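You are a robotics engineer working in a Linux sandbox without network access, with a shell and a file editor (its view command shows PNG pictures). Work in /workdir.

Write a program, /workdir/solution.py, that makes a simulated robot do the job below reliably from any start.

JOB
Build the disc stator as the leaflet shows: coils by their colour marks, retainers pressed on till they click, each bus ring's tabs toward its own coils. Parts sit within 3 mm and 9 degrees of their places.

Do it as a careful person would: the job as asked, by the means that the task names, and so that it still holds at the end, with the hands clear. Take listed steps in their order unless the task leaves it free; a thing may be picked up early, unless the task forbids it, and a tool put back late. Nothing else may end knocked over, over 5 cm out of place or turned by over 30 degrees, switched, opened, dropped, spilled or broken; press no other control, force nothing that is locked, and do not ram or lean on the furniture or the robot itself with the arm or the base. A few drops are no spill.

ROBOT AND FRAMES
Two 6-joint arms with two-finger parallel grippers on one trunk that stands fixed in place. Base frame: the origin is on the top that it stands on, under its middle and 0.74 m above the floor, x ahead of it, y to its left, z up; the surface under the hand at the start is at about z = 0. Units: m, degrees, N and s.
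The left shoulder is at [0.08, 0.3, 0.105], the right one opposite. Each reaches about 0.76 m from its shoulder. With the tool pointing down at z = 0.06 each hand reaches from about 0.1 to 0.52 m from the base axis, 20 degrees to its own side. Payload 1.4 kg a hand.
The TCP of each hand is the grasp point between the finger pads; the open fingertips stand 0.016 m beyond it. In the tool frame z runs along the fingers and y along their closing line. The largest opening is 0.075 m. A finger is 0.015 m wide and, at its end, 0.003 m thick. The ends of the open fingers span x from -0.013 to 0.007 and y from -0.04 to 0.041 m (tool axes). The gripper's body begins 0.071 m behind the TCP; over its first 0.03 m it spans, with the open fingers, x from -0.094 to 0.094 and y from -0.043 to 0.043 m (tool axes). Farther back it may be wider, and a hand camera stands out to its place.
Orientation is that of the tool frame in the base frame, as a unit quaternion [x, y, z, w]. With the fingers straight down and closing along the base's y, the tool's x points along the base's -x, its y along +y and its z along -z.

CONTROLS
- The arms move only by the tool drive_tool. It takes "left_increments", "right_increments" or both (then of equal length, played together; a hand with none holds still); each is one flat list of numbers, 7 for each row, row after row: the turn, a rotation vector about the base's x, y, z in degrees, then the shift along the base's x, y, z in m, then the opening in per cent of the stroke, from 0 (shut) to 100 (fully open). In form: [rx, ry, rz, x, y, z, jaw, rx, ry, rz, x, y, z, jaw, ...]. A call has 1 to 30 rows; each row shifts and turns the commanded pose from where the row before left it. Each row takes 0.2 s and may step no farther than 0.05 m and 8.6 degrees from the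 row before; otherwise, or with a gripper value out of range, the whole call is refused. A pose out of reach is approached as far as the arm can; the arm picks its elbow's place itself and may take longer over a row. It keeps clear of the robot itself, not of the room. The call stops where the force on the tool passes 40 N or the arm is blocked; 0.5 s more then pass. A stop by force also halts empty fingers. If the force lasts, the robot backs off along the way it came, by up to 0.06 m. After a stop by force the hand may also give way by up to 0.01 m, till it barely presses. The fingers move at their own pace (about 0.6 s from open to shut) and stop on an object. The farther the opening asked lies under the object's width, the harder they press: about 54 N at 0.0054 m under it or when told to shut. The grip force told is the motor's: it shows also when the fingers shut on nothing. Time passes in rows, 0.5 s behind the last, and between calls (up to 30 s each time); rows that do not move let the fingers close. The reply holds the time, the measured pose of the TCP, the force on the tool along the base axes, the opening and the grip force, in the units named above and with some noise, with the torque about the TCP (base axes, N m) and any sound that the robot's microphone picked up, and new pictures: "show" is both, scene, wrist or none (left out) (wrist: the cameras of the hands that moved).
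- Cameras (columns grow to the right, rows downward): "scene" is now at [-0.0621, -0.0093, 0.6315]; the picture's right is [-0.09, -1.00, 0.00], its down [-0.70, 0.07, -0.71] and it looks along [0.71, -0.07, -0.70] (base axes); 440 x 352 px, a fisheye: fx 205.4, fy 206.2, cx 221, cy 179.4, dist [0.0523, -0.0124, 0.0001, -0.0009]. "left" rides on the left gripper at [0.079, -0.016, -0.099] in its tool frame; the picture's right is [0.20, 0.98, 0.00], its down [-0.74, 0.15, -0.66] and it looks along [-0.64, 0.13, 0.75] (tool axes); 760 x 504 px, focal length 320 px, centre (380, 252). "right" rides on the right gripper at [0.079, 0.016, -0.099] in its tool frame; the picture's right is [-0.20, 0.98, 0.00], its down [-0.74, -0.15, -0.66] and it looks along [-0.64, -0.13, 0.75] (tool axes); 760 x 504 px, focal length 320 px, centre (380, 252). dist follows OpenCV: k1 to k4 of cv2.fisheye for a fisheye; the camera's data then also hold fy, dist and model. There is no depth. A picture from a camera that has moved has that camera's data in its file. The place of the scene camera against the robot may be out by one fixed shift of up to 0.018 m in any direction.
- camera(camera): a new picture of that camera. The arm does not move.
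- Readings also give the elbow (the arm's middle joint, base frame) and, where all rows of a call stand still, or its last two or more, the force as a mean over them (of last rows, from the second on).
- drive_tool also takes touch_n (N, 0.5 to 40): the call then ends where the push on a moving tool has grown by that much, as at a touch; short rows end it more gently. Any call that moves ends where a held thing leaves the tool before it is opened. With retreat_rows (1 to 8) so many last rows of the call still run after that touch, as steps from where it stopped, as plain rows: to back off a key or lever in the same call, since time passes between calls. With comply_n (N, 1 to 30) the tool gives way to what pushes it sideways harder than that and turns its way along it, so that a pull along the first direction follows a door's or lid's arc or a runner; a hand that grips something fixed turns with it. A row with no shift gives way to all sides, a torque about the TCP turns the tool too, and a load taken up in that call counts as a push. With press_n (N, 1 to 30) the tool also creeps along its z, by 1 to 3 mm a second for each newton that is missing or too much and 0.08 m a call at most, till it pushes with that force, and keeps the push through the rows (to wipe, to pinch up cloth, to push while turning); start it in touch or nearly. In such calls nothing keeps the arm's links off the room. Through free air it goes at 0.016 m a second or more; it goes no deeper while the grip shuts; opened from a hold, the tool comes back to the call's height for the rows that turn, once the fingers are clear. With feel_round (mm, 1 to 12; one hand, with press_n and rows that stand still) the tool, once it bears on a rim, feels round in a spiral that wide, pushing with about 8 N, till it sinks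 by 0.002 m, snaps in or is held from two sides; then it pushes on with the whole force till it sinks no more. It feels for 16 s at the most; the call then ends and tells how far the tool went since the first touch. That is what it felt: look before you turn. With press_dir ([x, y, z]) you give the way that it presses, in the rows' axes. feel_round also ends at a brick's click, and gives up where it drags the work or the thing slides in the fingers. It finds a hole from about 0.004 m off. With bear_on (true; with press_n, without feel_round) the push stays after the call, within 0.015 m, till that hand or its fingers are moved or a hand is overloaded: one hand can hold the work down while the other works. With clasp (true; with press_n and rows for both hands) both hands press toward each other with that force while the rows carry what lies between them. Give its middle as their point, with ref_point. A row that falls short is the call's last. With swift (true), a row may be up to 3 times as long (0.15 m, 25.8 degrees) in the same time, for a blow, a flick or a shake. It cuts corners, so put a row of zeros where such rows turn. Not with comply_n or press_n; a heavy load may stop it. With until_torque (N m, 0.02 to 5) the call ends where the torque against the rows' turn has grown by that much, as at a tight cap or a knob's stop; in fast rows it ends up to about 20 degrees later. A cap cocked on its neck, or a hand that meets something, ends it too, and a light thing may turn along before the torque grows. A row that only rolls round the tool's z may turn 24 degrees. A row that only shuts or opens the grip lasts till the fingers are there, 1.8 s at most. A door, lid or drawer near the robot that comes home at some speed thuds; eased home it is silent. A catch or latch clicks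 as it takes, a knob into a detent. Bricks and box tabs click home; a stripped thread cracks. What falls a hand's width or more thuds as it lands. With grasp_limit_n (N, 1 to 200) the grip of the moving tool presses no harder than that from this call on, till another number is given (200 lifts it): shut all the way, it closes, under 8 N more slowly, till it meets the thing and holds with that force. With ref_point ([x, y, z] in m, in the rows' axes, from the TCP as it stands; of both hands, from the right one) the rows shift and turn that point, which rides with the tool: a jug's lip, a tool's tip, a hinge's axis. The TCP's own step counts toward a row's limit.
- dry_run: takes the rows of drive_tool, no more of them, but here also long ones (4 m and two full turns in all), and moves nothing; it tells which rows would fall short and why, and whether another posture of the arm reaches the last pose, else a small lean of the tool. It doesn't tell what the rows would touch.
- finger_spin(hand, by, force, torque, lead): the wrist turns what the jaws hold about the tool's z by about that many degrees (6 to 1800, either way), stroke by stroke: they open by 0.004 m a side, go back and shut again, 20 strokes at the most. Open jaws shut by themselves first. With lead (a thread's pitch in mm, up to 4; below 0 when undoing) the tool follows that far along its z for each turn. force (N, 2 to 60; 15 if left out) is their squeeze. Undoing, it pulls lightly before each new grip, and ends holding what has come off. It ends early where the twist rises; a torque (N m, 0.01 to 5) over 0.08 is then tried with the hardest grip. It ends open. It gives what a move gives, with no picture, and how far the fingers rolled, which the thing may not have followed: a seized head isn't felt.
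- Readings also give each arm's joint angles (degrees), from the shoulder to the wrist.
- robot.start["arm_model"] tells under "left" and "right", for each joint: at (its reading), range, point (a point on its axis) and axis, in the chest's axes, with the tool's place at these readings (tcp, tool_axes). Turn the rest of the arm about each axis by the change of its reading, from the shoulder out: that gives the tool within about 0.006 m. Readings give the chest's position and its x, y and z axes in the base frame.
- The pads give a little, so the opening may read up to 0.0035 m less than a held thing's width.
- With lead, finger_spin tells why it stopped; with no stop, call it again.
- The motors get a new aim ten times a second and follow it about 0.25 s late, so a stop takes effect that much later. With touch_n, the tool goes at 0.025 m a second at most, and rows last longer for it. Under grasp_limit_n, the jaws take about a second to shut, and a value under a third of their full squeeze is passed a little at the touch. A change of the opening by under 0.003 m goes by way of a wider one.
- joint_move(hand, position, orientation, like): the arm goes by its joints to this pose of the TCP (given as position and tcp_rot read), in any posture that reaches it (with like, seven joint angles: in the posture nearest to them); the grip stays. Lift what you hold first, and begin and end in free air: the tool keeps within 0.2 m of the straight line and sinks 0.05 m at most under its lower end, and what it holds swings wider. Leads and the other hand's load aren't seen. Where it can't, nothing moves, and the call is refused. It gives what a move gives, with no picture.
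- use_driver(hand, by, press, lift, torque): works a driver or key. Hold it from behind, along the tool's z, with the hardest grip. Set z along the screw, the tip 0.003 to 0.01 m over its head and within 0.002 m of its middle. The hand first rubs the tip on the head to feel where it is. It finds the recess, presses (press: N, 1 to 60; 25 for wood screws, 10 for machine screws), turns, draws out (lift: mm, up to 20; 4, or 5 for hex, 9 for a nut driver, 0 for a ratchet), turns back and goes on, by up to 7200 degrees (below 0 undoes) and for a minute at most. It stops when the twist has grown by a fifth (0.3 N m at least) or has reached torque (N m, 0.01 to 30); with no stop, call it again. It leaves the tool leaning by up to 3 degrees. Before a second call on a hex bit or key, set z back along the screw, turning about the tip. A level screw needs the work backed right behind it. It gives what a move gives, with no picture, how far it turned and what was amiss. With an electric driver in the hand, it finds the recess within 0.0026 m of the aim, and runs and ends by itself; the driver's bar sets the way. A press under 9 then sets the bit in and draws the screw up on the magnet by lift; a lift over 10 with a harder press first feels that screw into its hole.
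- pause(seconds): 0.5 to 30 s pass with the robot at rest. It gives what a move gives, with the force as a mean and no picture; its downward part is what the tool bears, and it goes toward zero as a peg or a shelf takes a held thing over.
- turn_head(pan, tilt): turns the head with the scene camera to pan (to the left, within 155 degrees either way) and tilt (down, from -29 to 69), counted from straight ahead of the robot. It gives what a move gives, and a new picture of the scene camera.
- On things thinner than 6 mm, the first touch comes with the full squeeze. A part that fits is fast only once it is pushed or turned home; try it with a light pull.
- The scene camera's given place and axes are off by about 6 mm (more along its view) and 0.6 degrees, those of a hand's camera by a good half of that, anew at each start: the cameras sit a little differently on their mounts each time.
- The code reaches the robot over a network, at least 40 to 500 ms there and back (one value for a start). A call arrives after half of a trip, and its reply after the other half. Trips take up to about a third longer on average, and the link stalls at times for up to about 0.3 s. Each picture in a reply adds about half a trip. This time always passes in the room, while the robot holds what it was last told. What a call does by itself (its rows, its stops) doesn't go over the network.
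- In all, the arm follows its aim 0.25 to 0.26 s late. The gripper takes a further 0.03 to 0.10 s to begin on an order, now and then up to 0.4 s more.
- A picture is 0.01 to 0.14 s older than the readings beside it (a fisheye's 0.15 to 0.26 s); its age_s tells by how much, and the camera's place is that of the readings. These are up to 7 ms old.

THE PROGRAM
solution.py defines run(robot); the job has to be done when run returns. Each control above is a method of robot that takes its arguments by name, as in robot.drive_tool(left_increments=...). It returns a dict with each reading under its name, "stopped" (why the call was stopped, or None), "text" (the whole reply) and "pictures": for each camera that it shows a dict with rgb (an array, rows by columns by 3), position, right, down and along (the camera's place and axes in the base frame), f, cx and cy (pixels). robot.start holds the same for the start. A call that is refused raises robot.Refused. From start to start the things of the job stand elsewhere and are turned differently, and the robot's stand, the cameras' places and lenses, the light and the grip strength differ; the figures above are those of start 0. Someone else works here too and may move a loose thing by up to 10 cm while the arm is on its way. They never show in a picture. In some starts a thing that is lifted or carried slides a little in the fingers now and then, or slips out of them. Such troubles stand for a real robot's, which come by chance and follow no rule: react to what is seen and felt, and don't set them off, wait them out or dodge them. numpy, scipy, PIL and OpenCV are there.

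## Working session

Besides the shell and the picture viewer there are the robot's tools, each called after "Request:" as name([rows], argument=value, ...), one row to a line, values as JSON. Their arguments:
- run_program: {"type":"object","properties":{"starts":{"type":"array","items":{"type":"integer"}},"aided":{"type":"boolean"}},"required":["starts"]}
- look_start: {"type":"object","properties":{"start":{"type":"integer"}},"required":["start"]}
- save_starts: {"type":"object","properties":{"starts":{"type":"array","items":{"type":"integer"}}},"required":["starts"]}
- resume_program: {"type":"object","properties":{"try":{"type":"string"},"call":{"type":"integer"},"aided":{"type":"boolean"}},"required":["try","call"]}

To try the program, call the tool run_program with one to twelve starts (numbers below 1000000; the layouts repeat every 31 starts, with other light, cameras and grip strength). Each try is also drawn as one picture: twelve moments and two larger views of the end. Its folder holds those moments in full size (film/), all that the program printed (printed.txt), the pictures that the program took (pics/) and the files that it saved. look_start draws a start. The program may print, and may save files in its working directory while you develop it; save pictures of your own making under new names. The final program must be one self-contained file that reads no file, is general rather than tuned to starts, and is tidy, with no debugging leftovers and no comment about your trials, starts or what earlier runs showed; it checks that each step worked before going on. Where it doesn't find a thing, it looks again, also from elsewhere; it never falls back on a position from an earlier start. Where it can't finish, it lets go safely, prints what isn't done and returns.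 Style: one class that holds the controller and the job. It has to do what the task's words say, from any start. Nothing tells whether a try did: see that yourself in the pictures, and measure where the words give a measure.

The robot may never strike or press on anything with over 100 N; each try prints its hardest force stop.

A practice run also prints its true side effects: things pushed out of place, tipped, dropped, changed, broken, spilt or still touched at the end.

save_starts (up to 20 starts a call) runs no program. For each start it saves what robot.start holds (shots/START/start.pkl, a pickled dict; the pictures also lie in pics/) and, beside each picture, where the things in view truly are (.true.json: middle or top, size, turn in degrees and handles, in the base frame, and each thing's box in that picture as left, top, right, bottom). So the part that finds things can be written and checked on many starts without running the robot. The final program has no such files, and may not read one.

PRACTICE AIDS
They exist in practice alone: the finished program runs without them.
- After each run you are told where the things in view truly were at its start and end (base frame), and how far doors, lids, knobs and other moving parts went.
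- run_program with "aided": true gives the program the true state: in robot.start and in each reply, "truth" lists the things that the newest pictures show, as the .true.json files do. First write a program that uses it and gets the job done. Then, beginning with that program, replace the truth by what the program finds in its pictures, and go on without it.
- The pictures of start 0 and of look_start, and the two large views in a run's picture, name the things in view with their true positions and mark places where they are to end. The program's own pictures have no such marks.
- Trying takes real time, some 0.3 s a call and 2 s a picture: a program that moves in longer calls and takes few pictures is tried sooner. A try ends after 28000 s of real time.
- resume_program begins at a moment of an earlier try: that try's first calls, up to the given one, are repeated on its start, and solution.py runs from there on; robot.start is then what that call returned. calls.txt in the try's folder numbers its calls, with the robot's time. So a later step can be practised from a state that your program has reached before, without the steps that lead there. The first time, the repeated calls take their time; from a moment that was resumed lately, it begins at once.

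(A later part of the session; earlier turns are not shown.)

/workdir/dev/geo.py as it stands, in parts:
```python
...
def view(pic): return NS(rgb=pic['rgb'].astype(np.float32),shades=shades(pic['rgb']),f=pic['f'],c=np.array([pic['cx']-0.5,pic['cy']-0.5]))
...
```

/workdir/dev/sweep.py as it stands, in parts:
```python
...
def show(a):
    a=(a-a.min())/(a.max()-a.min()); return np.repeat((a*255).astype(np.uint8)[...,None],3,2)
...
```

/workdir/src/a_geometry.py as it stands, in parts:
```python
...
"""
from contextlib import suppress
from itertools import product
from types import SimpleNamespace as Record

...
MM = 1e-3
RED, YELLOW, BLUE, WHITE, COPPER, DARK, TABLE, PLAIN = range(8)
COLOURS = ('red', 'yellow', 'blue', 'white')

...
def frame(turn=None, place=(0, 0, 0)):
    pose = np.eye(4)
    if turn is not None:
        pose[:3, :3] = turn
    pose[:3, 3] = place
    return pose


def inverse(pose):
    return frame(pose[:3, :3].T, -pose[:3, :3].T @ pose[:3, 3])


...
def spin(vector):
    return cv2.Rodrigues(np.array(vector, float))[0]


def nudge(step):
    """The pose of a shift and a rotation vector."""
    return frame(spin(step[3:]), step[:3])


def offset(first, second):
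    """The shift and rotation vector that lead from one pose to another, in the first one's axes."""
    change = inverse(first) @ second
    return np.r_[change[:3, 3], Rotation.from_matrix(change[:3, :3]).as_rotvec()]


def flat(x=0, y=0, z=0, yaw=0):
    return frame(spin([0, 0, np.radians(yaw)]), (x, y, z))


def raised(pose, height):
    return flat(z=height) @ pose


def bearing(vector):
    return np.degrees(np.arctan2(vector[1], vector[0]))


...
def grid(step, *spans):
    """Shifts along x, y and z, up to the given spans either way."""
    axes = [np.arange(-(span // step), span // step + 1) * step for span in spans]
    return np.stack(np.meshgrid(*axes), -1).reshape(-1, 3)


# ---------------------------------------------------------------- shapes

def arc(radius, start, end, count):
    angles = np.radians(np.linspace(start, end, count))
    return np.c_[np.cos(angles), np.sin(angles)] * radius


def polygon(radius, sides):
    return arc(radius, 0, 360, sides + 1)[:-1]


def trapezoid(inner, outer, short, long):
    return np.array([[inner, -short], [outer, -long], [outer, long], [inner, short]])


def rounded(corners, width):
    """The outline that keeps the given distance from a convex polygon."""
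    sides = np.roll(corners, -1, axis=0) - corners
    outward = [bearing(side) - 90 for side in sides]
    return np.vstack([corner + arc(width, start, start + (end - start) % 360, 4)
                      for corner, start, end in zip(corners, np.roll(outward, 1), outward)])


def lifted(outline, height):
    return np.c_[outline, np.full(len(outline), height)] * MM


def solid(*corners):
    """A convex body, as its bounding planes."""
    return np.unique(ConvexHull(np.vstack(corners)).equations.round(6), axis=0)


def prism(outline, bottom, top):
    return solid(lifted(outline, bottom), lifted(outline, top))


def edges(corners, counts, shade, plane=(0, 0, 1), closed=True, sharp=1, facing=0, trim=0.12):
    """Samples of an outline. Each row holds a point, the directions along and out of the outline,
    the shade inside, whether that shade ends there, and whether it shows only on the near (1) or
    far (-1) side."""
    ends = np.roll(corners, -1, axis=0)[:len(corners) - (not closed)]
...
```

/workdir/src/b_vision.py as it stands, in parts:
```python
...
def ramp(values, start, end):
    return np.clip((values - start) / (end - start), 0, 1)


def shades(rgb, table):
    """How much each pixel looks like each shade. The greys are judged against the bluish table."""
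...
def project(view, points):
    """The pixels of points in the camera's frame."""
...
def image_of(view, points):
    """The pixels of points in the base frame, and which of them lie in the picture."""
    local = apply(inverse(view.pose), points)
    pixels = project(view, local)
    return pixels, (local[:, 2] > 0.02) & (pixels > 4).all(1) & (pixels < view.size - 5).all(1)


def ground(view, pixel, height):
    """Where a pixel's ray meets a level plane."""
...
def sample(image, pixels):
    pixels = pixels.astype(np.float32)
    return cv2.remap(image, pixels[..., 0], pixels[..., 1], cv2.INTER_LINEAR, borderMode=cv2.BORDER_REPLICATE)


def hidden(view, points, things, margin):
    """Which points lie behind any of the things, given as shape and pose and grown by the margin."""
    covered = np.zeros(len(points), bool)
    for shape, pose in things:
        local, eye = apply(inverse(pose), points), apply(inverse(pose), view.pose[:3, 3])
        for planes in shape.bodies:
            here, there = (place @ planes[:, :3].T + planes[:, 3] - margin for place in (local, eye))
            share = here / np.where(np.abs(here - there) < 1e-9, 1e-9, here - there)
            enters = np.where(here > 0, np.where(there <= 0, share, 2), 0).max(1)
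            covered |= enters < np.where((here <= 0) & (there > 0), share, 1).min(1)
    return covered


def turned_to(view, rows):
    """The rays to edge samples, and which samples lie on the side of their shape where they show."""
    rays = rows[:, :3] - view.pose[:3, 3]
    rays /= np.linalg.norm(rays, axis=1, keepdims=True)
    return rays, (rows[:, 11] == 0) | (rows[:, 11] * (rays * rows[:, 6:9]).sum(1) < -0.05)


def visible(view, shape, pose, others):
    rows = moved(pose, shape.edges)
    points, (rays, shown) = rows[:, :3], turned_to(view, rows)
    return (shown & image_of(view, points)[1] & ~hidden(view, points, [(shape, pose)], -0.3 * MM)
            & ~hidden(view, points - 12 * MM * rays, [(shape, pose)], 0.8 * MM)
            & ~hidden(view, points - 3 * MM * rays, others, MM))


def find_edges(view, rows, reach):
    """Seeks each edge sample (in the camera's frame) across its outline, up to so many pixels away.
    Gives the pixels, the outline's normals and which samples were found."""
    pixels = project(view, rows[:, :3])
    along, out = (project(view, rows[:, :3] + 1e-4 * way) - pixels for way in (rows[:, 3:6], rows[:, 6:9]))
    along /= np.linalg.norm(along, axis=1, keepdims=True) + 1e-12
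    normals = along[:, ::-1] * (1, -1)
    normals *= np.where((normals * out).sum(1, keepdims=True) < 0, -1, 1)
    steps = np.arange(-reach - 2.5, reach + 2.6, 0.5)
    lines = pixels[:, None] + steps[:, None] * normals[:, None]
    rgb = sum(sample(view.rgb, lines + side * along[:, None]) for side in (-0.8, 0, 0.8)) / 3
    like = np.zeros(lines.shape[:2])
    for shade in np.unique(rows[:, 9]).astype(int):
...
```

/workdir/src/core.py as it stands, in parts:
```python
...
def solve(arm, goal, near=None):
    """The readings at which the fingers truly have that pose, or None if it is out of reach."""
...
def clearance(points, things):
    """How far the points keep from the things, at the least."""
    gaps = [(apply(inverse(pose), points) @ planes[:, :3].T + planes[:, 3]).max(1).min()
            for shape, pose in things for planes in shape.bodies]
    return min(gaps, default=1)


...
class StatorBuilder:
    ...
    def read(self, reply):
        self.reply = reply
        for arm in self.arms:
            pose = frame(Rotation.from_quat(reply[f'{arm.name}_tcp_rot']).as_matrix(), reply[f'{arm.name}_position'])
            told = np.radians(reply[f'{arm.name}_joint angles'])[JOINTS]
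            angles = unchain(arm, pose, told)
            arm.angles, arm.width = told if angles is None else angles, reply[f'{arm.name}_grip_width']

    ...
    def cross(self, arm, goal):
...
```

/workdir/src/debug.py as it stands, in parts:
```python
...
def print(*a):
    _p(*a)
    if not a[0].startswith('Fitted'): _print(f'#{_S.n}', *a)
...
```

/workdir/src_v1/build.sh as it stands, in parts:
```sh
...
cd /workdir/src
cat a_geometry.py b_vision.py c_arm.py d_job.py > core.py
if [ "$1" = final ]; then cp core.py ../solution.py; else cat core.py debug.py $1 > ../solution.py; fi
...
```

View /workdir/view/a.png

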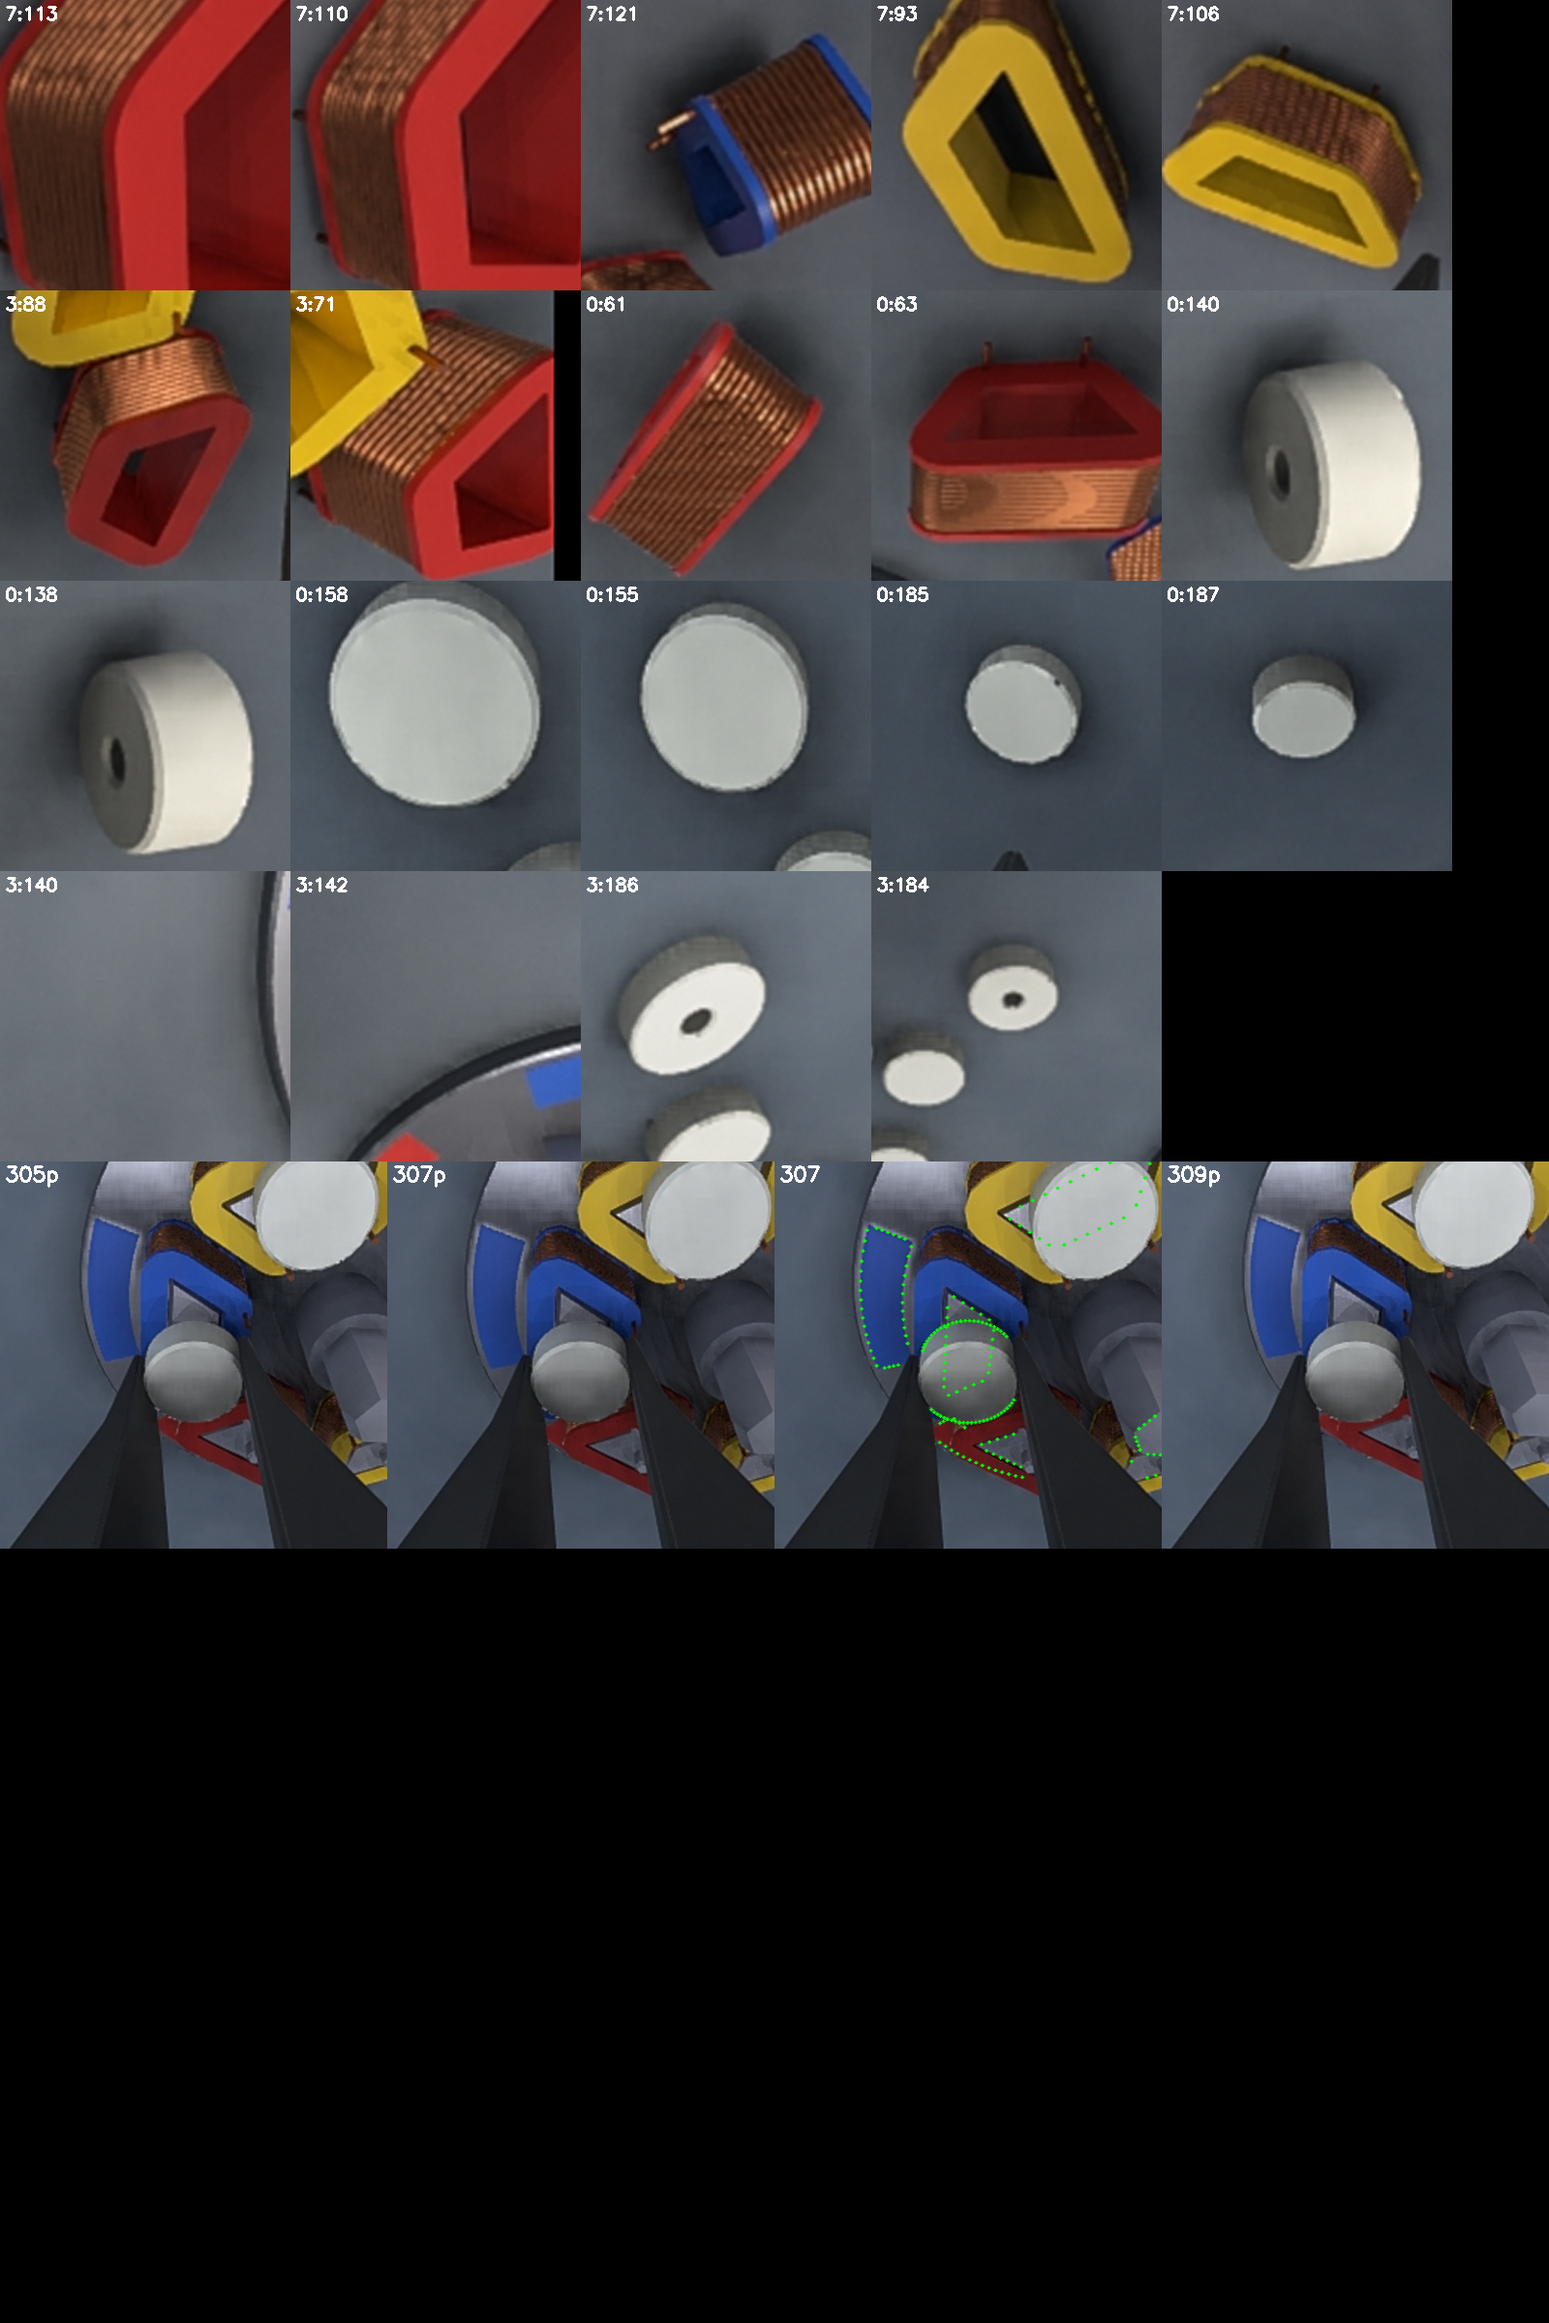

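```bash
cd /workdir; grep -A1 -E "snap" runs/015_start12/dbg.txt | cut -c1-130;  sed -n 170,177p runs/015_start12/dbg.txt | cut -c1-130; grep CHECK runs/015_start12/dbg.txt; python3 dev/show.py 015_start12 110 428p 430p 430 452p
```

```text
  #208 {'touch_n': 6} F [-0.8, 0.2, 0.5] z 0.0513 w 0.027 heard: snap | stopped in row 7 (left hand): TOUCH ['heard']
  #209 held [-0.06  0.07 -0.07  0.02  0.07  0.  ] 0.89 47 w 0.027
--
  #231 {'touch_n': 6} F [1.2, 1.1, 0.2] z 0.0517 w 0.0268 heard: snap | stopped in row 7 (left hand): TOUCH ['heard']
  #232 held [-0.01  0.01  0.02 -0.05  0.    0.  ] 0.94 49 w 0.0268
--
  #255 {'touch_n': 12} F [-0.5, 0.9, -0.1] z 0.051 w 0.0268 heard: snap | stopped in row 5 (left hand): TOUCH ['heard']
     yoke [324.1 133.1  -0.1  90.2   0.2] 1.00 167 
--
  #283 {'touch_n': 12} F [0.4, -0.5, 1.5] z 0.05 w 0.0265 heard: snap | stopped in row 5 (left hand): TOUCH ['heard']
     yoke [326.8 134.5   1.   90.4   0.3] 1.00 95 
--
  #329 {'touch_n': 6} F [-1.6, 0.5, -0.3] z 0.0521 w 0.0267 heard: snap | stopped in row 7 (left hand): TOUCH ['heard']
  #330 held [ 0.04  0.09  0.18 -0.06 -0.01  0.  ] 0.98 52 w 0.0267
--
  #479 {'touch_n': 6} F [0.0, -1.0, 4.3] z 0.052 w 0.0267 heard: snap | stopped in row 8 (left hand): TOUCH ['heard']
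  #480 held [ 0.    0.02  0.06 -0.09  0.03 -0.  ] 0.98 52 w 0.0267
Fitted a blue coil.
#191 t=328.4 choose left retainer [174.8  61.3  -0.4   5.7   0.4] pitch 0 w 0.028 cost 0.0 cpu 0.5
  #193 refind [174.6  67.7   0.7   5.7   0.1] tool [ 173.8   61.8   62.6 -174.3    0.4]
  #195 {'touch_n': 10} F [1.2, -0.8, 0.1] z 0.0229 w 0.0402  []
  #196 refind [173.8  67.7   1.    5.7   0.1] tool [ 173.    68.3   23.3 -174.3    0.4]
  #198 refind [173.5  67.4   0.9   5.7   0.1] tool [ 172.7   67.2   20.4 -174.5    0.3]
  #201 held [ 0.05  0.02  0.06 -0.05  0.1  -0.  ] 0.98 52 w 0.027
#201 insert left seat [ 25.6  44.3  34.3 -30.    0. ] held [ -1.1   0.1  19.5 179.8   0.3]
  #69 CHECK 0.80 [ 0.34  0.6  -0.29 -0.07  0.7   0.02]
  #103 CHECK 0.91 [-0.35 -0.08 -0.   -0.12  0.21  0.14]
  #124 CHECK 0.78 [-0.23  0.13 -0.01  0.    0.3  -0.12]
  #145 CHECK 0.78 [ 0.27  0.45  0.08 -0.21  0.55  0.3 ]
  #170 CHECK 0.94 [-0.35 -0.12 -0.09 -0.91  0.21 -0.17]
  #191 CHECK 0.77 [-0.17 -0.04 -0.26  0.97 -0.07 -0.04]
  #212 CHECK 0.94 [-0.05  0.14 -0.22  0.19  0.41  0.  ]
  #235 CHECK 0.96 [-0.01  0.32 -0.72 -0.79  0.08  0.  ]
  #258 CHECK 0.98 [ 0.08  0.01  0.05  0.21 -0.5  -0.  ]
  #286 CHECK 0.77 [-0.13 -0.1  -0.13  0.25 -0.41 -0.  ]
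  #333 CHECK 1.00 [-0.02 -0.31 -0.59  0.1  -0.01  0.  ]
428p [('retainer', 0.94, 48), ('yoke', 0.99, 161)]
430p [('retainer', 0.94, 48), ('yoke', 0.99, 152)]
430 [('retainer', 0.94, 48), ('yoke', 0.99, 152)]
452p [('retainer', 0.96, 50), ('yoke', 1.0, 147)]
```

View /workdir/view/a.png

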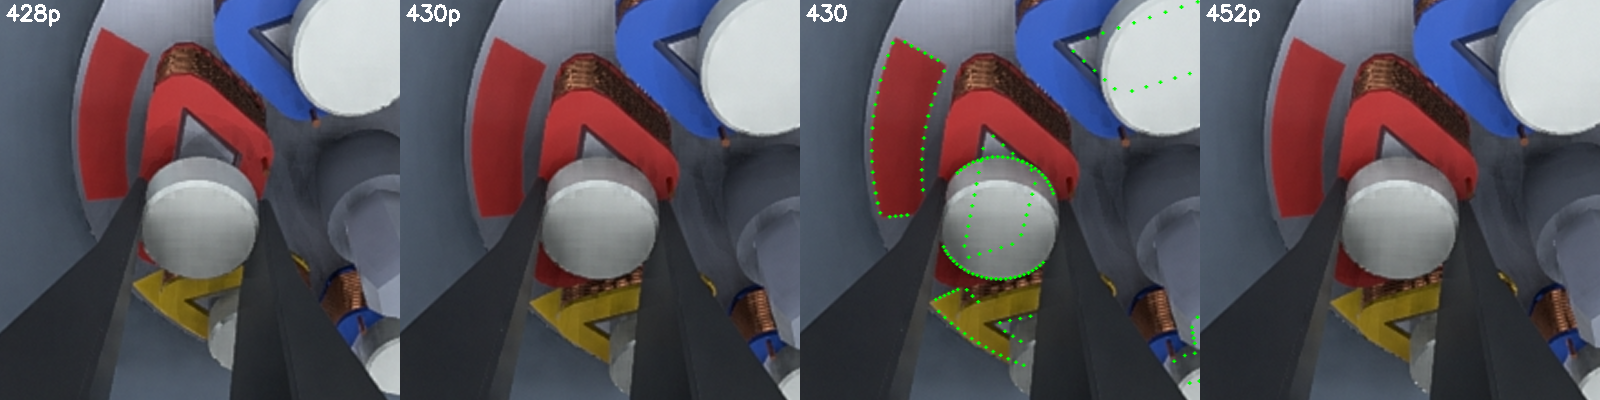

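```bash
cd /workdir; cp -r src src_v2; cd src; python3 - <<'E'
s=open('a_geometry.py').read()
head=s[:s.index('# ---------------------------------------------------------------- shapes')]
head=head.replace('''def raised(pose, height):''','''def aligning(start, end):
    """The least turn that takes one unit vector to another."""
    axis = np.cross(start, end) + (1e-9, 0, 0)
    return frame(spin(axis / np.linalg.norm(axis) * np.arccos(np.clip(np.dot(start, end), -1, 1))))


def raised(pose, height):''')
head=head.replace("COLOURS = ('red', 'yellow', 'blue', 'white')","COLOURS = ('red', 'yellow', 'blue')\nUP = np.array([0., 0, 1])")
body='''# ---------------------------------------------------------------- shapes

def arc(radius, start, end, count):
    angles = np.radians(np.linspace(start, end, count))
    return np.c_[np.cos(angles), np.sin(angles)] * radius


def polygon(radius, sides):
    return arc(radius, 0, 360, sides + 1)[:-1]


def trapezoid(inner, outer, short, long):
    return np.array([[inner, -short], [outer, -long], [outer, long], [inner, short]])


def rounded(corners, width, count):
    """The outline that keeps the given distance from a convex polygon."""
    sides = np.roll(corners, -1, axis=0) - corners
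    outward = [bearing(side) - 90 for side in sides]
    return np.vstack([corner + arc(width, start, start + (end - start) % 360, count)
                      for corner, start, end in zip(corners, np.roll(outward, 1), outward)])


def lifted(outline, *heights):
    return np.vstack([np.c_[outline, np.full(len(outline), height)] for height in heights]) * MM


def solid(*corners):
    """A convex body, as its bounding planes."""
    return np.unique(ConvexHull(np.vstack(corners)).equations.round(6), axis=0)


def prism(outline, bottom, top):
    return solid(lifted(outline, bottom, top))


def edges(corners, counts, shade, plane=UP, closed=True, sharp=1, trim=0.12, side=0, face=0):
    """Samples of an outline. Each row holds a point, the directions along and out of the outline, two
    directions that must face the camera for it to show, the shade inside, and how far that shade ends
    there. Side is 1 for the near and -1 for the far side; face is 1 or -1 for above or below the plane."""
    ends = np.roll(corners, -1, axis=0)[:len(corners) - (not closed)]
    rows = []
    for start, end, count in zip(corners, ends, np.broadcast_to(counts, len(ends))):
        along = (end - start) / np.linalg.norm(end - start)
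        out = np.cross(along, plane) / np.linalg.norm(np.cross(along, plane))
        ways = np.r_[along, out - side * face * (sharp > 0) * UP, side * out, face * UP]
        for share in np.linspace(trim, 1 - trim, count) if count > 1 else [0.5] * count:
            rows.append(np.r_[start + share * (end - start), ways, shade, sharp])
    return np.array(rows)


def flanks(outline, heights, shade, sharp=1):
    """Samples of the lines along which an upright wall turns out of sight."""
    normals = (np.roll(outline, -1, axis=0) - outline)[:, ::-1] * (1, -1)
    normals = lifted(normals / np.linalg.norm(normals, axis=1, keepdims=True), 0) / MM
    return np.array([np.r_[corner * MM, height * MM, UP, (before + after) / 2, sign * before, -sign * after, shade, sharp]
                     for corner, before, after in zip(outline, np.roll(normals, 1, axis=0), normals)
                     for height, sign in product(heights, (1, -1))])


def moved(pose, rows):
    ways = rows[:, 3:15].reshape(-1, 4, 3) @ pose[:3, :3].T
    return np.c_[apply(pose, rows[:, :3]), ways.reshape(-1, 12), rows[:, 15:]]


def joined(things):
    """One shape made of several, given as shapes and poses."""
    return Record(edges=np.vstack([moved(pose, shape.edges) for shape, pose in things]),
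                  bodies=[planes @ inverse(pose) for shape, pose in things for planes in shape.bodies],
                  patches=[apply(pose, patch) for shape, pose in things for patch in shape.patches])


PIN_RADIUS, DISC_TOP, TOOTH_TOP, PIN_TOP, HUB_TOP, POST_TOP = 51.15, 10, 34.27, 41, 37, 67.2
COIL_SEAT = 12.1
FLIP = frame(np.diag([1., -1, -1]))


def yoke_shape():
    """Tooth k lies at 60 k degrees, beside a mark of colour k modulo 3."""
    mark = lifted(np.vstack([arc(87.3, -17.97, 17.97, 17), arc(73.36, 17.97, -17.97, 15)]), DISC_TOP)
    top, foot = lifted(trapezoid(44.25, 58.12, 10.2, 18.83), TOOTH_TOP), trapezoid(42.7, 59.5, 11.2, 20.5)
    tip = lifted(polygon(8.77, 6), POST_TOP)
    core = Record(edges=edges(tip, 4, PLAIN, sharp=0, trim=0.2), patches=[],
                  bodies=[prism(polygon(90, 24), 0, DISC_TOP - 1), prism(polygon(15.3, 12), DISC_TOP, HUB_TOP),
                          solid(lifted(polygon(11.6, 6), HUB_TOP, 60), tip)])
    tooth = [solid(lifted(foot, DISC_TOP, 29), top), prism(polygon(3.3, 8) + (PIN_RADIUS, 0), TOOTH_TOP, PIN_TOP)]
    sectors = [Record(edges=np.vstack([edges(mark, [1] * 16 + [6] + [1] * 14 + [6], k % 3, trim=0.18),
                                       edges(top, [5, 10, 5, 6], PLAIN, sharp=0)]), bodies=tooth, patches=[mark])
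               for k in range(6)]
    return joined([(core, flat())] + [(sector, flat(yaw=60 * k)) for k, sector in enumerate(sectors)])


def leaflet_shape():
    """The board that leans back from its foot along the y axis."""
    face = np.array([[55, 210, 80], [0, 210, 0], [0, -210, 0], [55, -210, 80]]) * MM
    back = lifted(trapezoid(0, 193, 210, 210), 0), lifted(trapezoid(180, 193, 210, 210), 265)
    rows = edges(face, [6, 30, 6], WHITE, plane=(-80, 0, 55), closed=False, trim=0.04)
    return Record(edges=rows, bodies=[solid(*back)], patches=[])


def finger_sections(width, side):
    """The four corners of one finger at each of its bends, from the tip up, in the tool's frame."""
    levels = [(16.03, 2.83, -5.91), (-10.95, 7.57, -27.15), (-46, 22.18, -58), (-70, 25, -80)]
    corners = np.array([[(6, thick, z), (6, 0, z), (far, 0, z), (far, thick, z)] for z, thick, far in levels])
    return (corners * MM + (0, width / 2, 0)) * (1, side, 1)


def finger_shape(width):
    rows, bodies = [], []
    for side in (-1, 1):
        sections = finger_sections(width, side)
        outer = edges(sections[:3, 0], [14, 20], DARK, (1, 0, 0), closed=False, trim=0.1)
        inner = edges(np.array([sections[0, 1], sections[0, 2], sections[1, 2]]), [4, 20], DARK, (0, 1, 0),
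                      closed=False, trim=0.18)
        outer[:, 6:9], inner[:, 6:9] = (0, side, 0), (0, -side, 0)
        rows += [outer, inner]
        bodies += [solid(*sections[:2]), solid(*sections[1:])]
    bodies.append(prism(trapezoid(-94, 10, 65, 65), -150, -70))
    return Record(edges=np.vstack(rows), bodies=bodies, patches=[])


@cache
def finger_points(width):
    """Points over the fingers, for checks of clearance."""
    points = []
    for sections in (finger_sections(width, side) for side in (-1, 1)):
        for low, high, count in zip(sections, sections[1:], (8, 5, 3)):
            slices = np.linspace(low, high, count)
            points += [np.linspace(slices[:, a], slices[:, b], 6).reshape(-1, 3) for a, b in ((0, 3), (1, 2))]
    return np.vstack(points)


HAND_POINTS = np.array(list(product((-94, -45, 10), (-65, -30, 0, 30, 65), (-71, -160)))
                       + [(x, y, z) for x, z in ((62, -115), (96, -85), (112, -103)) for y in (-42, 0, 42)]) * MM


def grips(axis, width, depth, centre=(0, 0, 0), cost=0):
    """The two ways to close on a part along an axis, with the fingertips so deep under the centre."""
    return [Record(axis=sign * np.array(axis, float), width=width * MM, depth=depth * MM, centre=np.array(centre) * MM,
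                   cost=cost) for sign in (1, -1)]


def rest(up, turns, slack):
    """A way to lie on the table: what points up, how many turns it takes to get the part upright, and
    from how many degrees short of it the part tips into it."""
    return Record(up=np.array(up) / np.linalg.norm(up), turns=turns, slack=slack)


def part_shape(name, shade, rows, pieces, signs, **facts):
    """A part, drawn about its middle. The first piece is its bulk; the signs are small features that
    tell its top from its bottom, each as a point and a radius."""
    corners, bodies = np.vstack(pieces), [solid(piece) for piece in pieces]
    signs = np.array([np.r_[np.multiply(point, MM), UP, radius * MM, np.zeros(10)] for point, radius in signs])
    return Record(name=name, shade=shade, edges=np.vstack(rows), bodies=bodies, corners=corners, patches=[corners],
                  signs=Record(edges=signs.reshape(-1, 17), bodies=bodies[:1]), half=-corners[:, 2].min(),
                  radius=np.linalg.norm(corners, axis=1).max(), **facts)


def coil_shape(colour):
    """The long side lies toward +x; the leads stand on the short side."""
    window = trapezoid(-8.55, 8.55, 11.3, 21.05)
    rim, counts = rounded(window, 7.97, 4), [0, 0, 0, 9, 1, 1, 1, 18, 1, 1, 1, 9, 0, 0, 0, 10]
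    rows = np.vstack([edges(lifted(rim, 11.6), counts, colour, trim=0.05, side=-1, face=1),
                      edges(lifted(rim, 9.9), counts, colour, trim=0.05, side=1, face=1),
                      edges(lifted(rim, -11.6), counts, colour, trim=0.05, side=1, face=1, sharp=0),
                      edges(lifted(window[::-1], 11.6), [7, 14, 7, 8], colour, sharp=0, face=1),
                      flanks(rounded(window, 7.5, 7), (1, 3, 5, 7), COPPER)])
    leads = [lifted(polygon(1.6, 4) + (-12.6, y), 11.6, 19.4) for y in (-10, 10)]
    ways = grips((1, 0, 0), 33, 0.6) + grips((0, 1, 0), 58, 2, (8.55, 0, 0), 6)
    ways += grips(UP, 23.2, 4, (5, 19, 0), 6) + grips(UP, 23.2, 4, (5, -19, 0), 6)
    rests = [rest(UP, 0, 28), rest((-1, 0, 0), 1, 16), rest((1, 0, 0), 1, 10), rest((-0.28, 0, -0.96), 2, 0),
             rest((0.495, 0.869, 0), 2, 0), rest((0.495, -0.869, 0), 2, 0)]
    return part_shape(f'{COLOURS[colour]} coil', colour, [rows, moved(FLIP, rows)], [lifted(rim, -11.6, 11.6)] + leads,
                      [((-12.6, y, z), 2.2) for y, z in product((-10, 10), (14.5, 16, 17.5))],
                      grips=ways, rests=rests, entry=TOOTH_TOP * MM, repeat=360)


def retainer_shape():
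    """The hole for the pin is in its underside."""
    rim = polygon(13.82, 72)
    rows = np.vstack([edges(lifted(rim, 5.82), 1, WHITE, sharp=0.65, side=-1, face=1),
                      edges(lifted(rim, -5.82), 1, WHITE, sharp=0.65, side=1, face=1),
                      edges(lifted(polygon(13.9, 48), 5.2), 1, WHITE, sharp=0, side=1, face=1),
                      flanks(polygon(14, 24), (1, 2.5, 4), WHITE, 0.65)])
    around = lifted(polygon(1, 12), 0) / MM
    rests = [rest(UP, 0, 30)] + [rest(up, 1, 4) for up in around] + [rest(-UP, 2, 0)]
    return part_shape('retainer', WHITE, [rows, moved(FLIP, rows)], [lifted(polygon(13.9, 24), -5.9, 5.9)],
                      [((0, 0, -6), 6)], grips=[way for axis in around[:6] for way in grips(axis, 28, 1.9)],
                      rests=rests, entry=PIN_TOP * MM, repeat=15)


def ring_shape(colour):
    """The tabs lie along x, at two corners of the hexagonal hole. Both faces are alike."""
    rim, tab = polygon(22, 60), trapezoid(23, 32.9, 5.92, 5.92)
    rows = np.vstack([edges(lifted(rim, 3.95), 1, colour, side=-1, face=1),
                      edges(lifted(rim, 3.95), 1, colour, side=1, face=1, sharp=0),
                      edges(lifted(rim, -3.95), 1, colour, side=1, face=1),
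                      edges(lifted(polygon(11.87, 6)[::-1], 3.95), 6, colour, sharp=0, trim=0.15, face=1)]
                     + [edges(lifted(end * tab, 0.22), 5, COPPER, closed=False, trim=0.2, face=1) for end in (1, -1)])
    ways = [way for x, y in arc(1, 60, 120, 3) for way in grips((x, y, 0), 44, 2.45, cost=6 * abs(x))]
    return part_shape(f'{COLOURS[colour]} bus ring', colour, [rows, moved(FLIP, rows)],
                      [lifted(polygon(22, 24), -3.95, 3.95), lifted(np.vstack([tab, -tab]), -0.5, 0.5)], [],
                      grips=ways, rests=[rest(UP, 0, 30)], entry=POST_TOP * MM, repeat=180)


def standing(shape, pose):
    """The pose moved straight up or down till the part touches the table."""
    return raised(pose, -apply(pose, shape.corners)[:, 2].min())


def rest_of(shape, pose):
    """The way of lying on the table that a pose is close to, or None."""
    return next((rest for rest in shape.rests if pose[2, :3] @ rest.up > np.cos(np.radians(9))), None)


def settled(shape, pose):
    """The pose put exactly on the table, if it is close to lying on it."""
    rest = rest_of(shape, pose)
    exact = standing(shape, pose @ aligning(rest.up, pose[2, :3])) if rest else pose
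    return exact if abs(exact[2, 3] - pose[2, 3]) < 9 * MM else pose


YOKE, LEAFLET, RETAINER = yoke_shape(), leaflet_shape(), retainer_shape()
COILS, RINGS = [coil_shape(colour) for colour in range(3)], [ring_shape(colour) for colour in range(3)]
LUMP = part_shape('unknown thing', None, [edges(lifted(polygon(24, 12), 16), 1, PLAIN)],
                  [lifted(polygon(24, 12), -16, 16)], [], rests=[])
COLUMN = Record(bodies=[prism(polygon(48, 12), 0, 450)], patches=[])
'''
head=head.replace("from contextlib import suppress\n","from contextlib import suppress\nfrom functools import cache\n")
open('a_geometry.py','w').write(head+body)

s=open('b_vision.py').read()
head=s[:s.index('def hidden(')]
body='''def hidden(view, points, things, margin):
    """Which points lie behind any of the things, given as shape and pose and grown by the margin."""
    covered = np.zeros(len(points), bool)
    for shape, pose in things:
        local, eye = apply(inverse(pose), points), apply(inverse(pose), view.pose[:3, 3])
        for planes in shape.bodies:
            here, there = (place @ planes[:, :3].T + planes[:, 3] - margin for place in (local, eye))
            near = np.flatnonzero(~covered & ~((here > 0) & (there > 0)).any(1))
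            here = here[near]
            share = here / np.where(np.abs(here - there) < 1e-9, 1e-9, here - there)
            covered[near] = np.where(here > 0, share, 0).max(1) < np.where(there > 0, share, 1).min(1)
    return covered


def facing(view, shape, pose):
    """The edge samples that lie on the side of their shape where they show."""
    rays = apply(inverse(pose), view.pose[:3, 3]) - shape.edges[:, :3]
    return shape.edges[((shape.edges[:, 9:15].reshape(-1, 2, 3) * rays[:, None]).sum(2) >= 0).all(1)]


def visible(view, shape, pose, others):
    """The edge samples that the picture should show."""
    rows = facing(view, shape, pose)
    rows = rows[image_of(view, apply(pose, rows[:, :3]))[1]]
    for things, ahead, margin in ((others, 3, 1), ([(shape, pose)], 0, -0.3), ([(shape, pose)], 12, 0.8)):
        rays = view.pose[:3, 3] - apply(pose, rows[:, :3])
        points = view.pose[:3, 3] - rays * (1 - ahead * MM / np.linalg.norm(rays, axis=1, keepdims=True))
        rows = rows[~hidden(view, points, things, margin * MM)]
    return rows


def directions(view, rows):
    """The pixels of edge samples in the camera's frame, with the directions along and out of their outline."""
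    pixels = project(view, rows[:, :3])
    along, out = (project(view, rows[:, :3] + 1e-4 * way) - pixels for way in (rows[:, 3:6], rows[:, 6:9]))
    along /= np.linalg.norm(along, axis=1, keepdims=True) + 1e-12
    normals = along[:, ::-1] * (1, -1)
    return pixels, along, normals * np.where((normals * out).sum(1, keepdims=True) < 0, -1, 1)


def find_edges(view, rows, reach):
    """Seeks each edge sample (in the camera's frame) across its outline, up to so many pixels away.
    Gives the pixels, the outline's normals and which samples were found."""
    pixels, along, normals = directions(view, rows)
    steps = np.arange(-reach - 2.5, reach + 2.6, 0.5)
    lines = pixels[:, None] + steps[:, None] * normals[:, None]
    rgb = sum(sample(view.rgb, lines + side * along[:, None]) for side in (-0.8, 0, 0.8)) / 3
    like = np.zeros(lines.shape[:2])
    for shade in np.unique(rows[:, 15]).astype(int):
        like[rows[:, 15] == shade] = sample(view.shades[shade], lines[rows[:, 15] == shade])
    slope = np.linalg.norm(rgb[:, 2:] - rgb[:, :-2], axis=2)
    before, here, after = slope[:, 2:-4], slope[:, 3:-3], slope[:, 4:-2]
    belongs = like[:, :-8] - rows[:, 16:] * like[:, 8:]
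    peak = (here >= before) & (here > after) & (belongs > 0.3) & (here > 4)
    score = peak * np.sqrt(here) * belongs * np.exp(-0.5 * (steps[4:-4] / reach) ** 2)
    best = np.arange(len(rows)), score.argmax(1)
    bend = np.minimum(before[best] - 2 * here[best] + after[best], -1e-6)
    shift = steps[4:-4][best[1]] + 0.25 * (before[best] - after[best]) / bend
    return pixels + shift[:, None] * normals, normals, score[best] > 0


def fit(view, shape, pose, others, spread, reaches=(8, 5, 3, 2, 2)):
    """Fits a shape's edges to the picture, from a pose that may be off by the spread (mm and degrees,
    in the base's axes). Gives the pose, its information matrix and how many of the visible samples agree."""
    first, back, axes = pose, inverse(view.pose), np.kron(np.eye(2), pose[:3, :3])
    prior = axes.T @ np.diag(np.r_[np.multiply(spread[:3], MM), np.radians(spread[3:])] ** -2) @ axes
    for reach in reaches:
        rows = visible(view, shape, pose, others)
        rows = rows[(rows[:, 16] > 0) | (reach <= 3)]
        if len(rows) < 8:
            return Record(pose=first, information=np.zeros((6, 6)), count=0, share=0)
        pixels, normals, found = find_edges(view, moved(back @ pose, rows), reach)
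        points, pixels, normals = rows[found, :3], pixels[found], normals[found]
        scale = max(0.35, reach / 5)
        for _ in range(4):
            local = apply(back @ pose, points)
            errors = ((project(view, local) - pixels) * normals).sum(1)
            slopes = np.c_[normals, -(normals * local[:, :2]).sum(1) / local[:, 2]] * view.focal[0] / local[:, 2:]
            slopes = slopes @ (back @ pose)[:3, :3]
            jacobian = np.c_[slopes, np.cross(points, slopes)]
            weighted = jacobian.T / (1 + (errors / scale) ** 2) / (3 * scale) ** 2
            information = weighted @ jacobian
            pose = pose @ nudge(-np.linalg.solve(information + prior, weighted @ errors + prior @ offset(first, pose)))
    count = int((np.abs(errors) < 1).sum())
    return Record(pose=pose, information=information, count=count, share=count / len(rows))


def search(view, shape, poses, shifts, depth, others=None):
    """Moves each pose by the shift at which the shape's outline best divides its shades from their
    surroundings, judged so deep on either side. Gives the scores and poses, the best first."""
    back, ranked = inverse(view.pose), []
    steps = (shifts @ back[:3, :3].T)[:, None]
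    for pose in poses:
        rows = facing(view, shape, pose) if others is None else visible(view, shape, pose, others)
        rows = moved(back @ pose, rows[rows[:, 16] > 0])
        rows = rows[np.linspace(0, len(rows) - 1, min(len(rows), 48)).astype(int)]
        aside = np.c_[directions(view, rows)[2], np.zeros(len(rows))] * depth
        score = np.zeros(len(shifts))
        for shade, side in product(np.unique(rows[:, 15]).astype(int), (1, -1)):
            points = (rows[:, :3] - side * aside)[rows[:, 15] == shade]
            score += side * sample(view.shades[shade], project(view, points + steps)).sum(1)
        ranked.append((score.max() / 48, frame(place=shifts[score.argmax()]) @ pose))
    return sorted(ranked, key=lambda entry: -entry[0])


def sign_score(view, shape, pose, others):
    """From -1 if the picture lacks the features that tell a part's top from its bottom, to 1 if it shows them."""
    rows = moved(inverse(view.pose) @ pose, visible(view, shape.signs, pose, others))
    if not len(rows):
        return 0
    pixels, _, normals = directions(view, rows)
    radius = np.linalg.norm(rows[:, 6:9], axis=1) * view.focal[0] / rows[:, 2]
    lines = [pixels[:, None] + (np.arange(-1.5, 1.6, 0.5) + side * radius[:, None])[..., None] * normals[:, None]
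             for side in (-1, 0, 1)]
    left, middle, right = (np.log(sample(view.rgb, line) + 20) for line in lines)
    contrast = np.minimum(*(np.linalg.norm(middle - side, axis=2) for side in (left, right))).max(1)
    return (2 * ramp(contrast, 0.08, 0.22) - 1).sum() / len(shape.signs.edges)


def right_way_up(view, shape, pose, others):
    """The pose, or the one with top and bottom exchanged, as the outline is the same for both."""
    scores = [sign_score(view, shape, option, others) + 1.5 * (settled(shape, option) is not option) + 0.05 * option[2, 2]
              for option in (pose, pose @ FLIP)]
    return pose if scores[0] + 0.08 > scores[1] else pose @ FLIP


def blobs(view, shade, known, anywhere=False):
    """The pixels of patches of one shade that have about the size of a part and aren't known things.
    Unless sought anywhere, they must have table around them."""
    mask = (view.shades[shade] > 0.5) & ((view.rgb[..., 1] > 1.5 * view.table[1]) | (shade != WHITE))
    mask = mask.astype(np.uint8)
    for patch in (apply(pose, patch) for shape, pose in known for patch in shape.patches):
        pixels, shown = image_of(view, patch)
        if shown.any():
            hull = cv2.convexHull(np.clip(pixels, -3000, 3000).round().astype(np.int32))
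            cv2.polylines(cv2.fillConvexPoly(mask, hull, 0), [hull], True, 0, 5)
    _, _, stats, centres = cv2.connectedComponentsWithStats(cv2.morphologyEx(mask, cv2.MORPH_CLOSE, np.ones((3, 3))))
    for (*_, wide, high, area), centre in zip(stats[1:], centres[1:]):
        place = ground(view, centre, 0.012)
        size = area * (np.linalg.norm(place - view.pose[:3, 3]) / view.focal[0] / MM) ** 2
        likely = 40 < size < 7000 if shade != WHITE else 120 < size < 3000 and area > 0.2 * max(wide, high) ** 2
        if likely and area >= 8:
            around = image_of(view, place + lifted(polygon(42, 24), 0))[0]
            if anywhere or sample(view.shades[TABLE], around[None]).mean() > 0.35 and not hidden(view, place[None], known, 0):
                yield centre


def guesses(view, shape, pixel, anywhere):
    """Ever wider sets of poses for a part seen at a pixel: upright, lying on the table, lying on anything."""
    for rests in (shape.rests[:1], shape.rests[1:]):
        poses = [standing(shape, flat(yaw=yaw) @ aligning(rest.up, UP))
                 for rest in rests for yaw in range(0, shape.repeat if rest.turns == 0 else 360, 15)]
        yield [frame(pose[:3, :3], ground(view, pixel, pose[2, 3])) for pose in poses], (10, 10, 6, 2, 2, 15)
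    if anywhere:
        turns = [flat(yaw=yaw) @ nudge([0, 0, 0, 0, np.radians(tilt), 0]) @ flat(yaw=roll - yaw)
                 for tilt in range(0, 91, 18) for yaw in np.arange(0, 360, 18 / max(np.sin(np.radians(tilt)), 0.05))
                 for roll in range(0, shape.repeat, 18)]
        yield [frame(place=ground(view, pixel, height)) @ turn
               for height in (0.02, 0.045) for turn in turns], (15, 15, 15, 15, 15, 15)


def identify(view, shapes, pixel, others, anywhere=False):
    """Which of the shapes the picture shows about that pixel, with its fit."""
    best = Record(shape=None, share=0.62)
    for stage in zip(*(guesses(view, shape, pixel, anywhere) for shape in shapes)):
        for shape, (poses, spread) in zip(shapes, stage):
            ranked = search(view, shape, poses, grid(2.5 * MM, 20 * MM, 20 * MM, 0), 1.2 * MM)
            for score, pose in ranked[:2 + int(len(poses) ** 0.5 / 2)]:
                if score > 0.2:
                    found = fit(view, shape, pose, others, spread, (8, 5, 4, 3, 2, 2))
                    if found.share > best.share and found.count >= 30:
                        best = Record(shape=shape, pose=found.pose, share=found.share)
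        if best.share > 0.88:
            break
    return best
'''
open('b_vision.py','w').write(head+body)
E
cat a_geometry.py b_vision.py > /tmp/v.py; python3 -c "
exec(open('/tmp/v.py').read())
for s in COILS[0],RETAINER,RINGS[0]: print(s.name,len(s.edges),s.half,s.radius)"
```

```text
red coil 832 0.0116 0.03269040148881913
retainer 672 0.005900000000000001 0.01510033112219729
red bus ring 492 0.00395 0.03343211629556227
```

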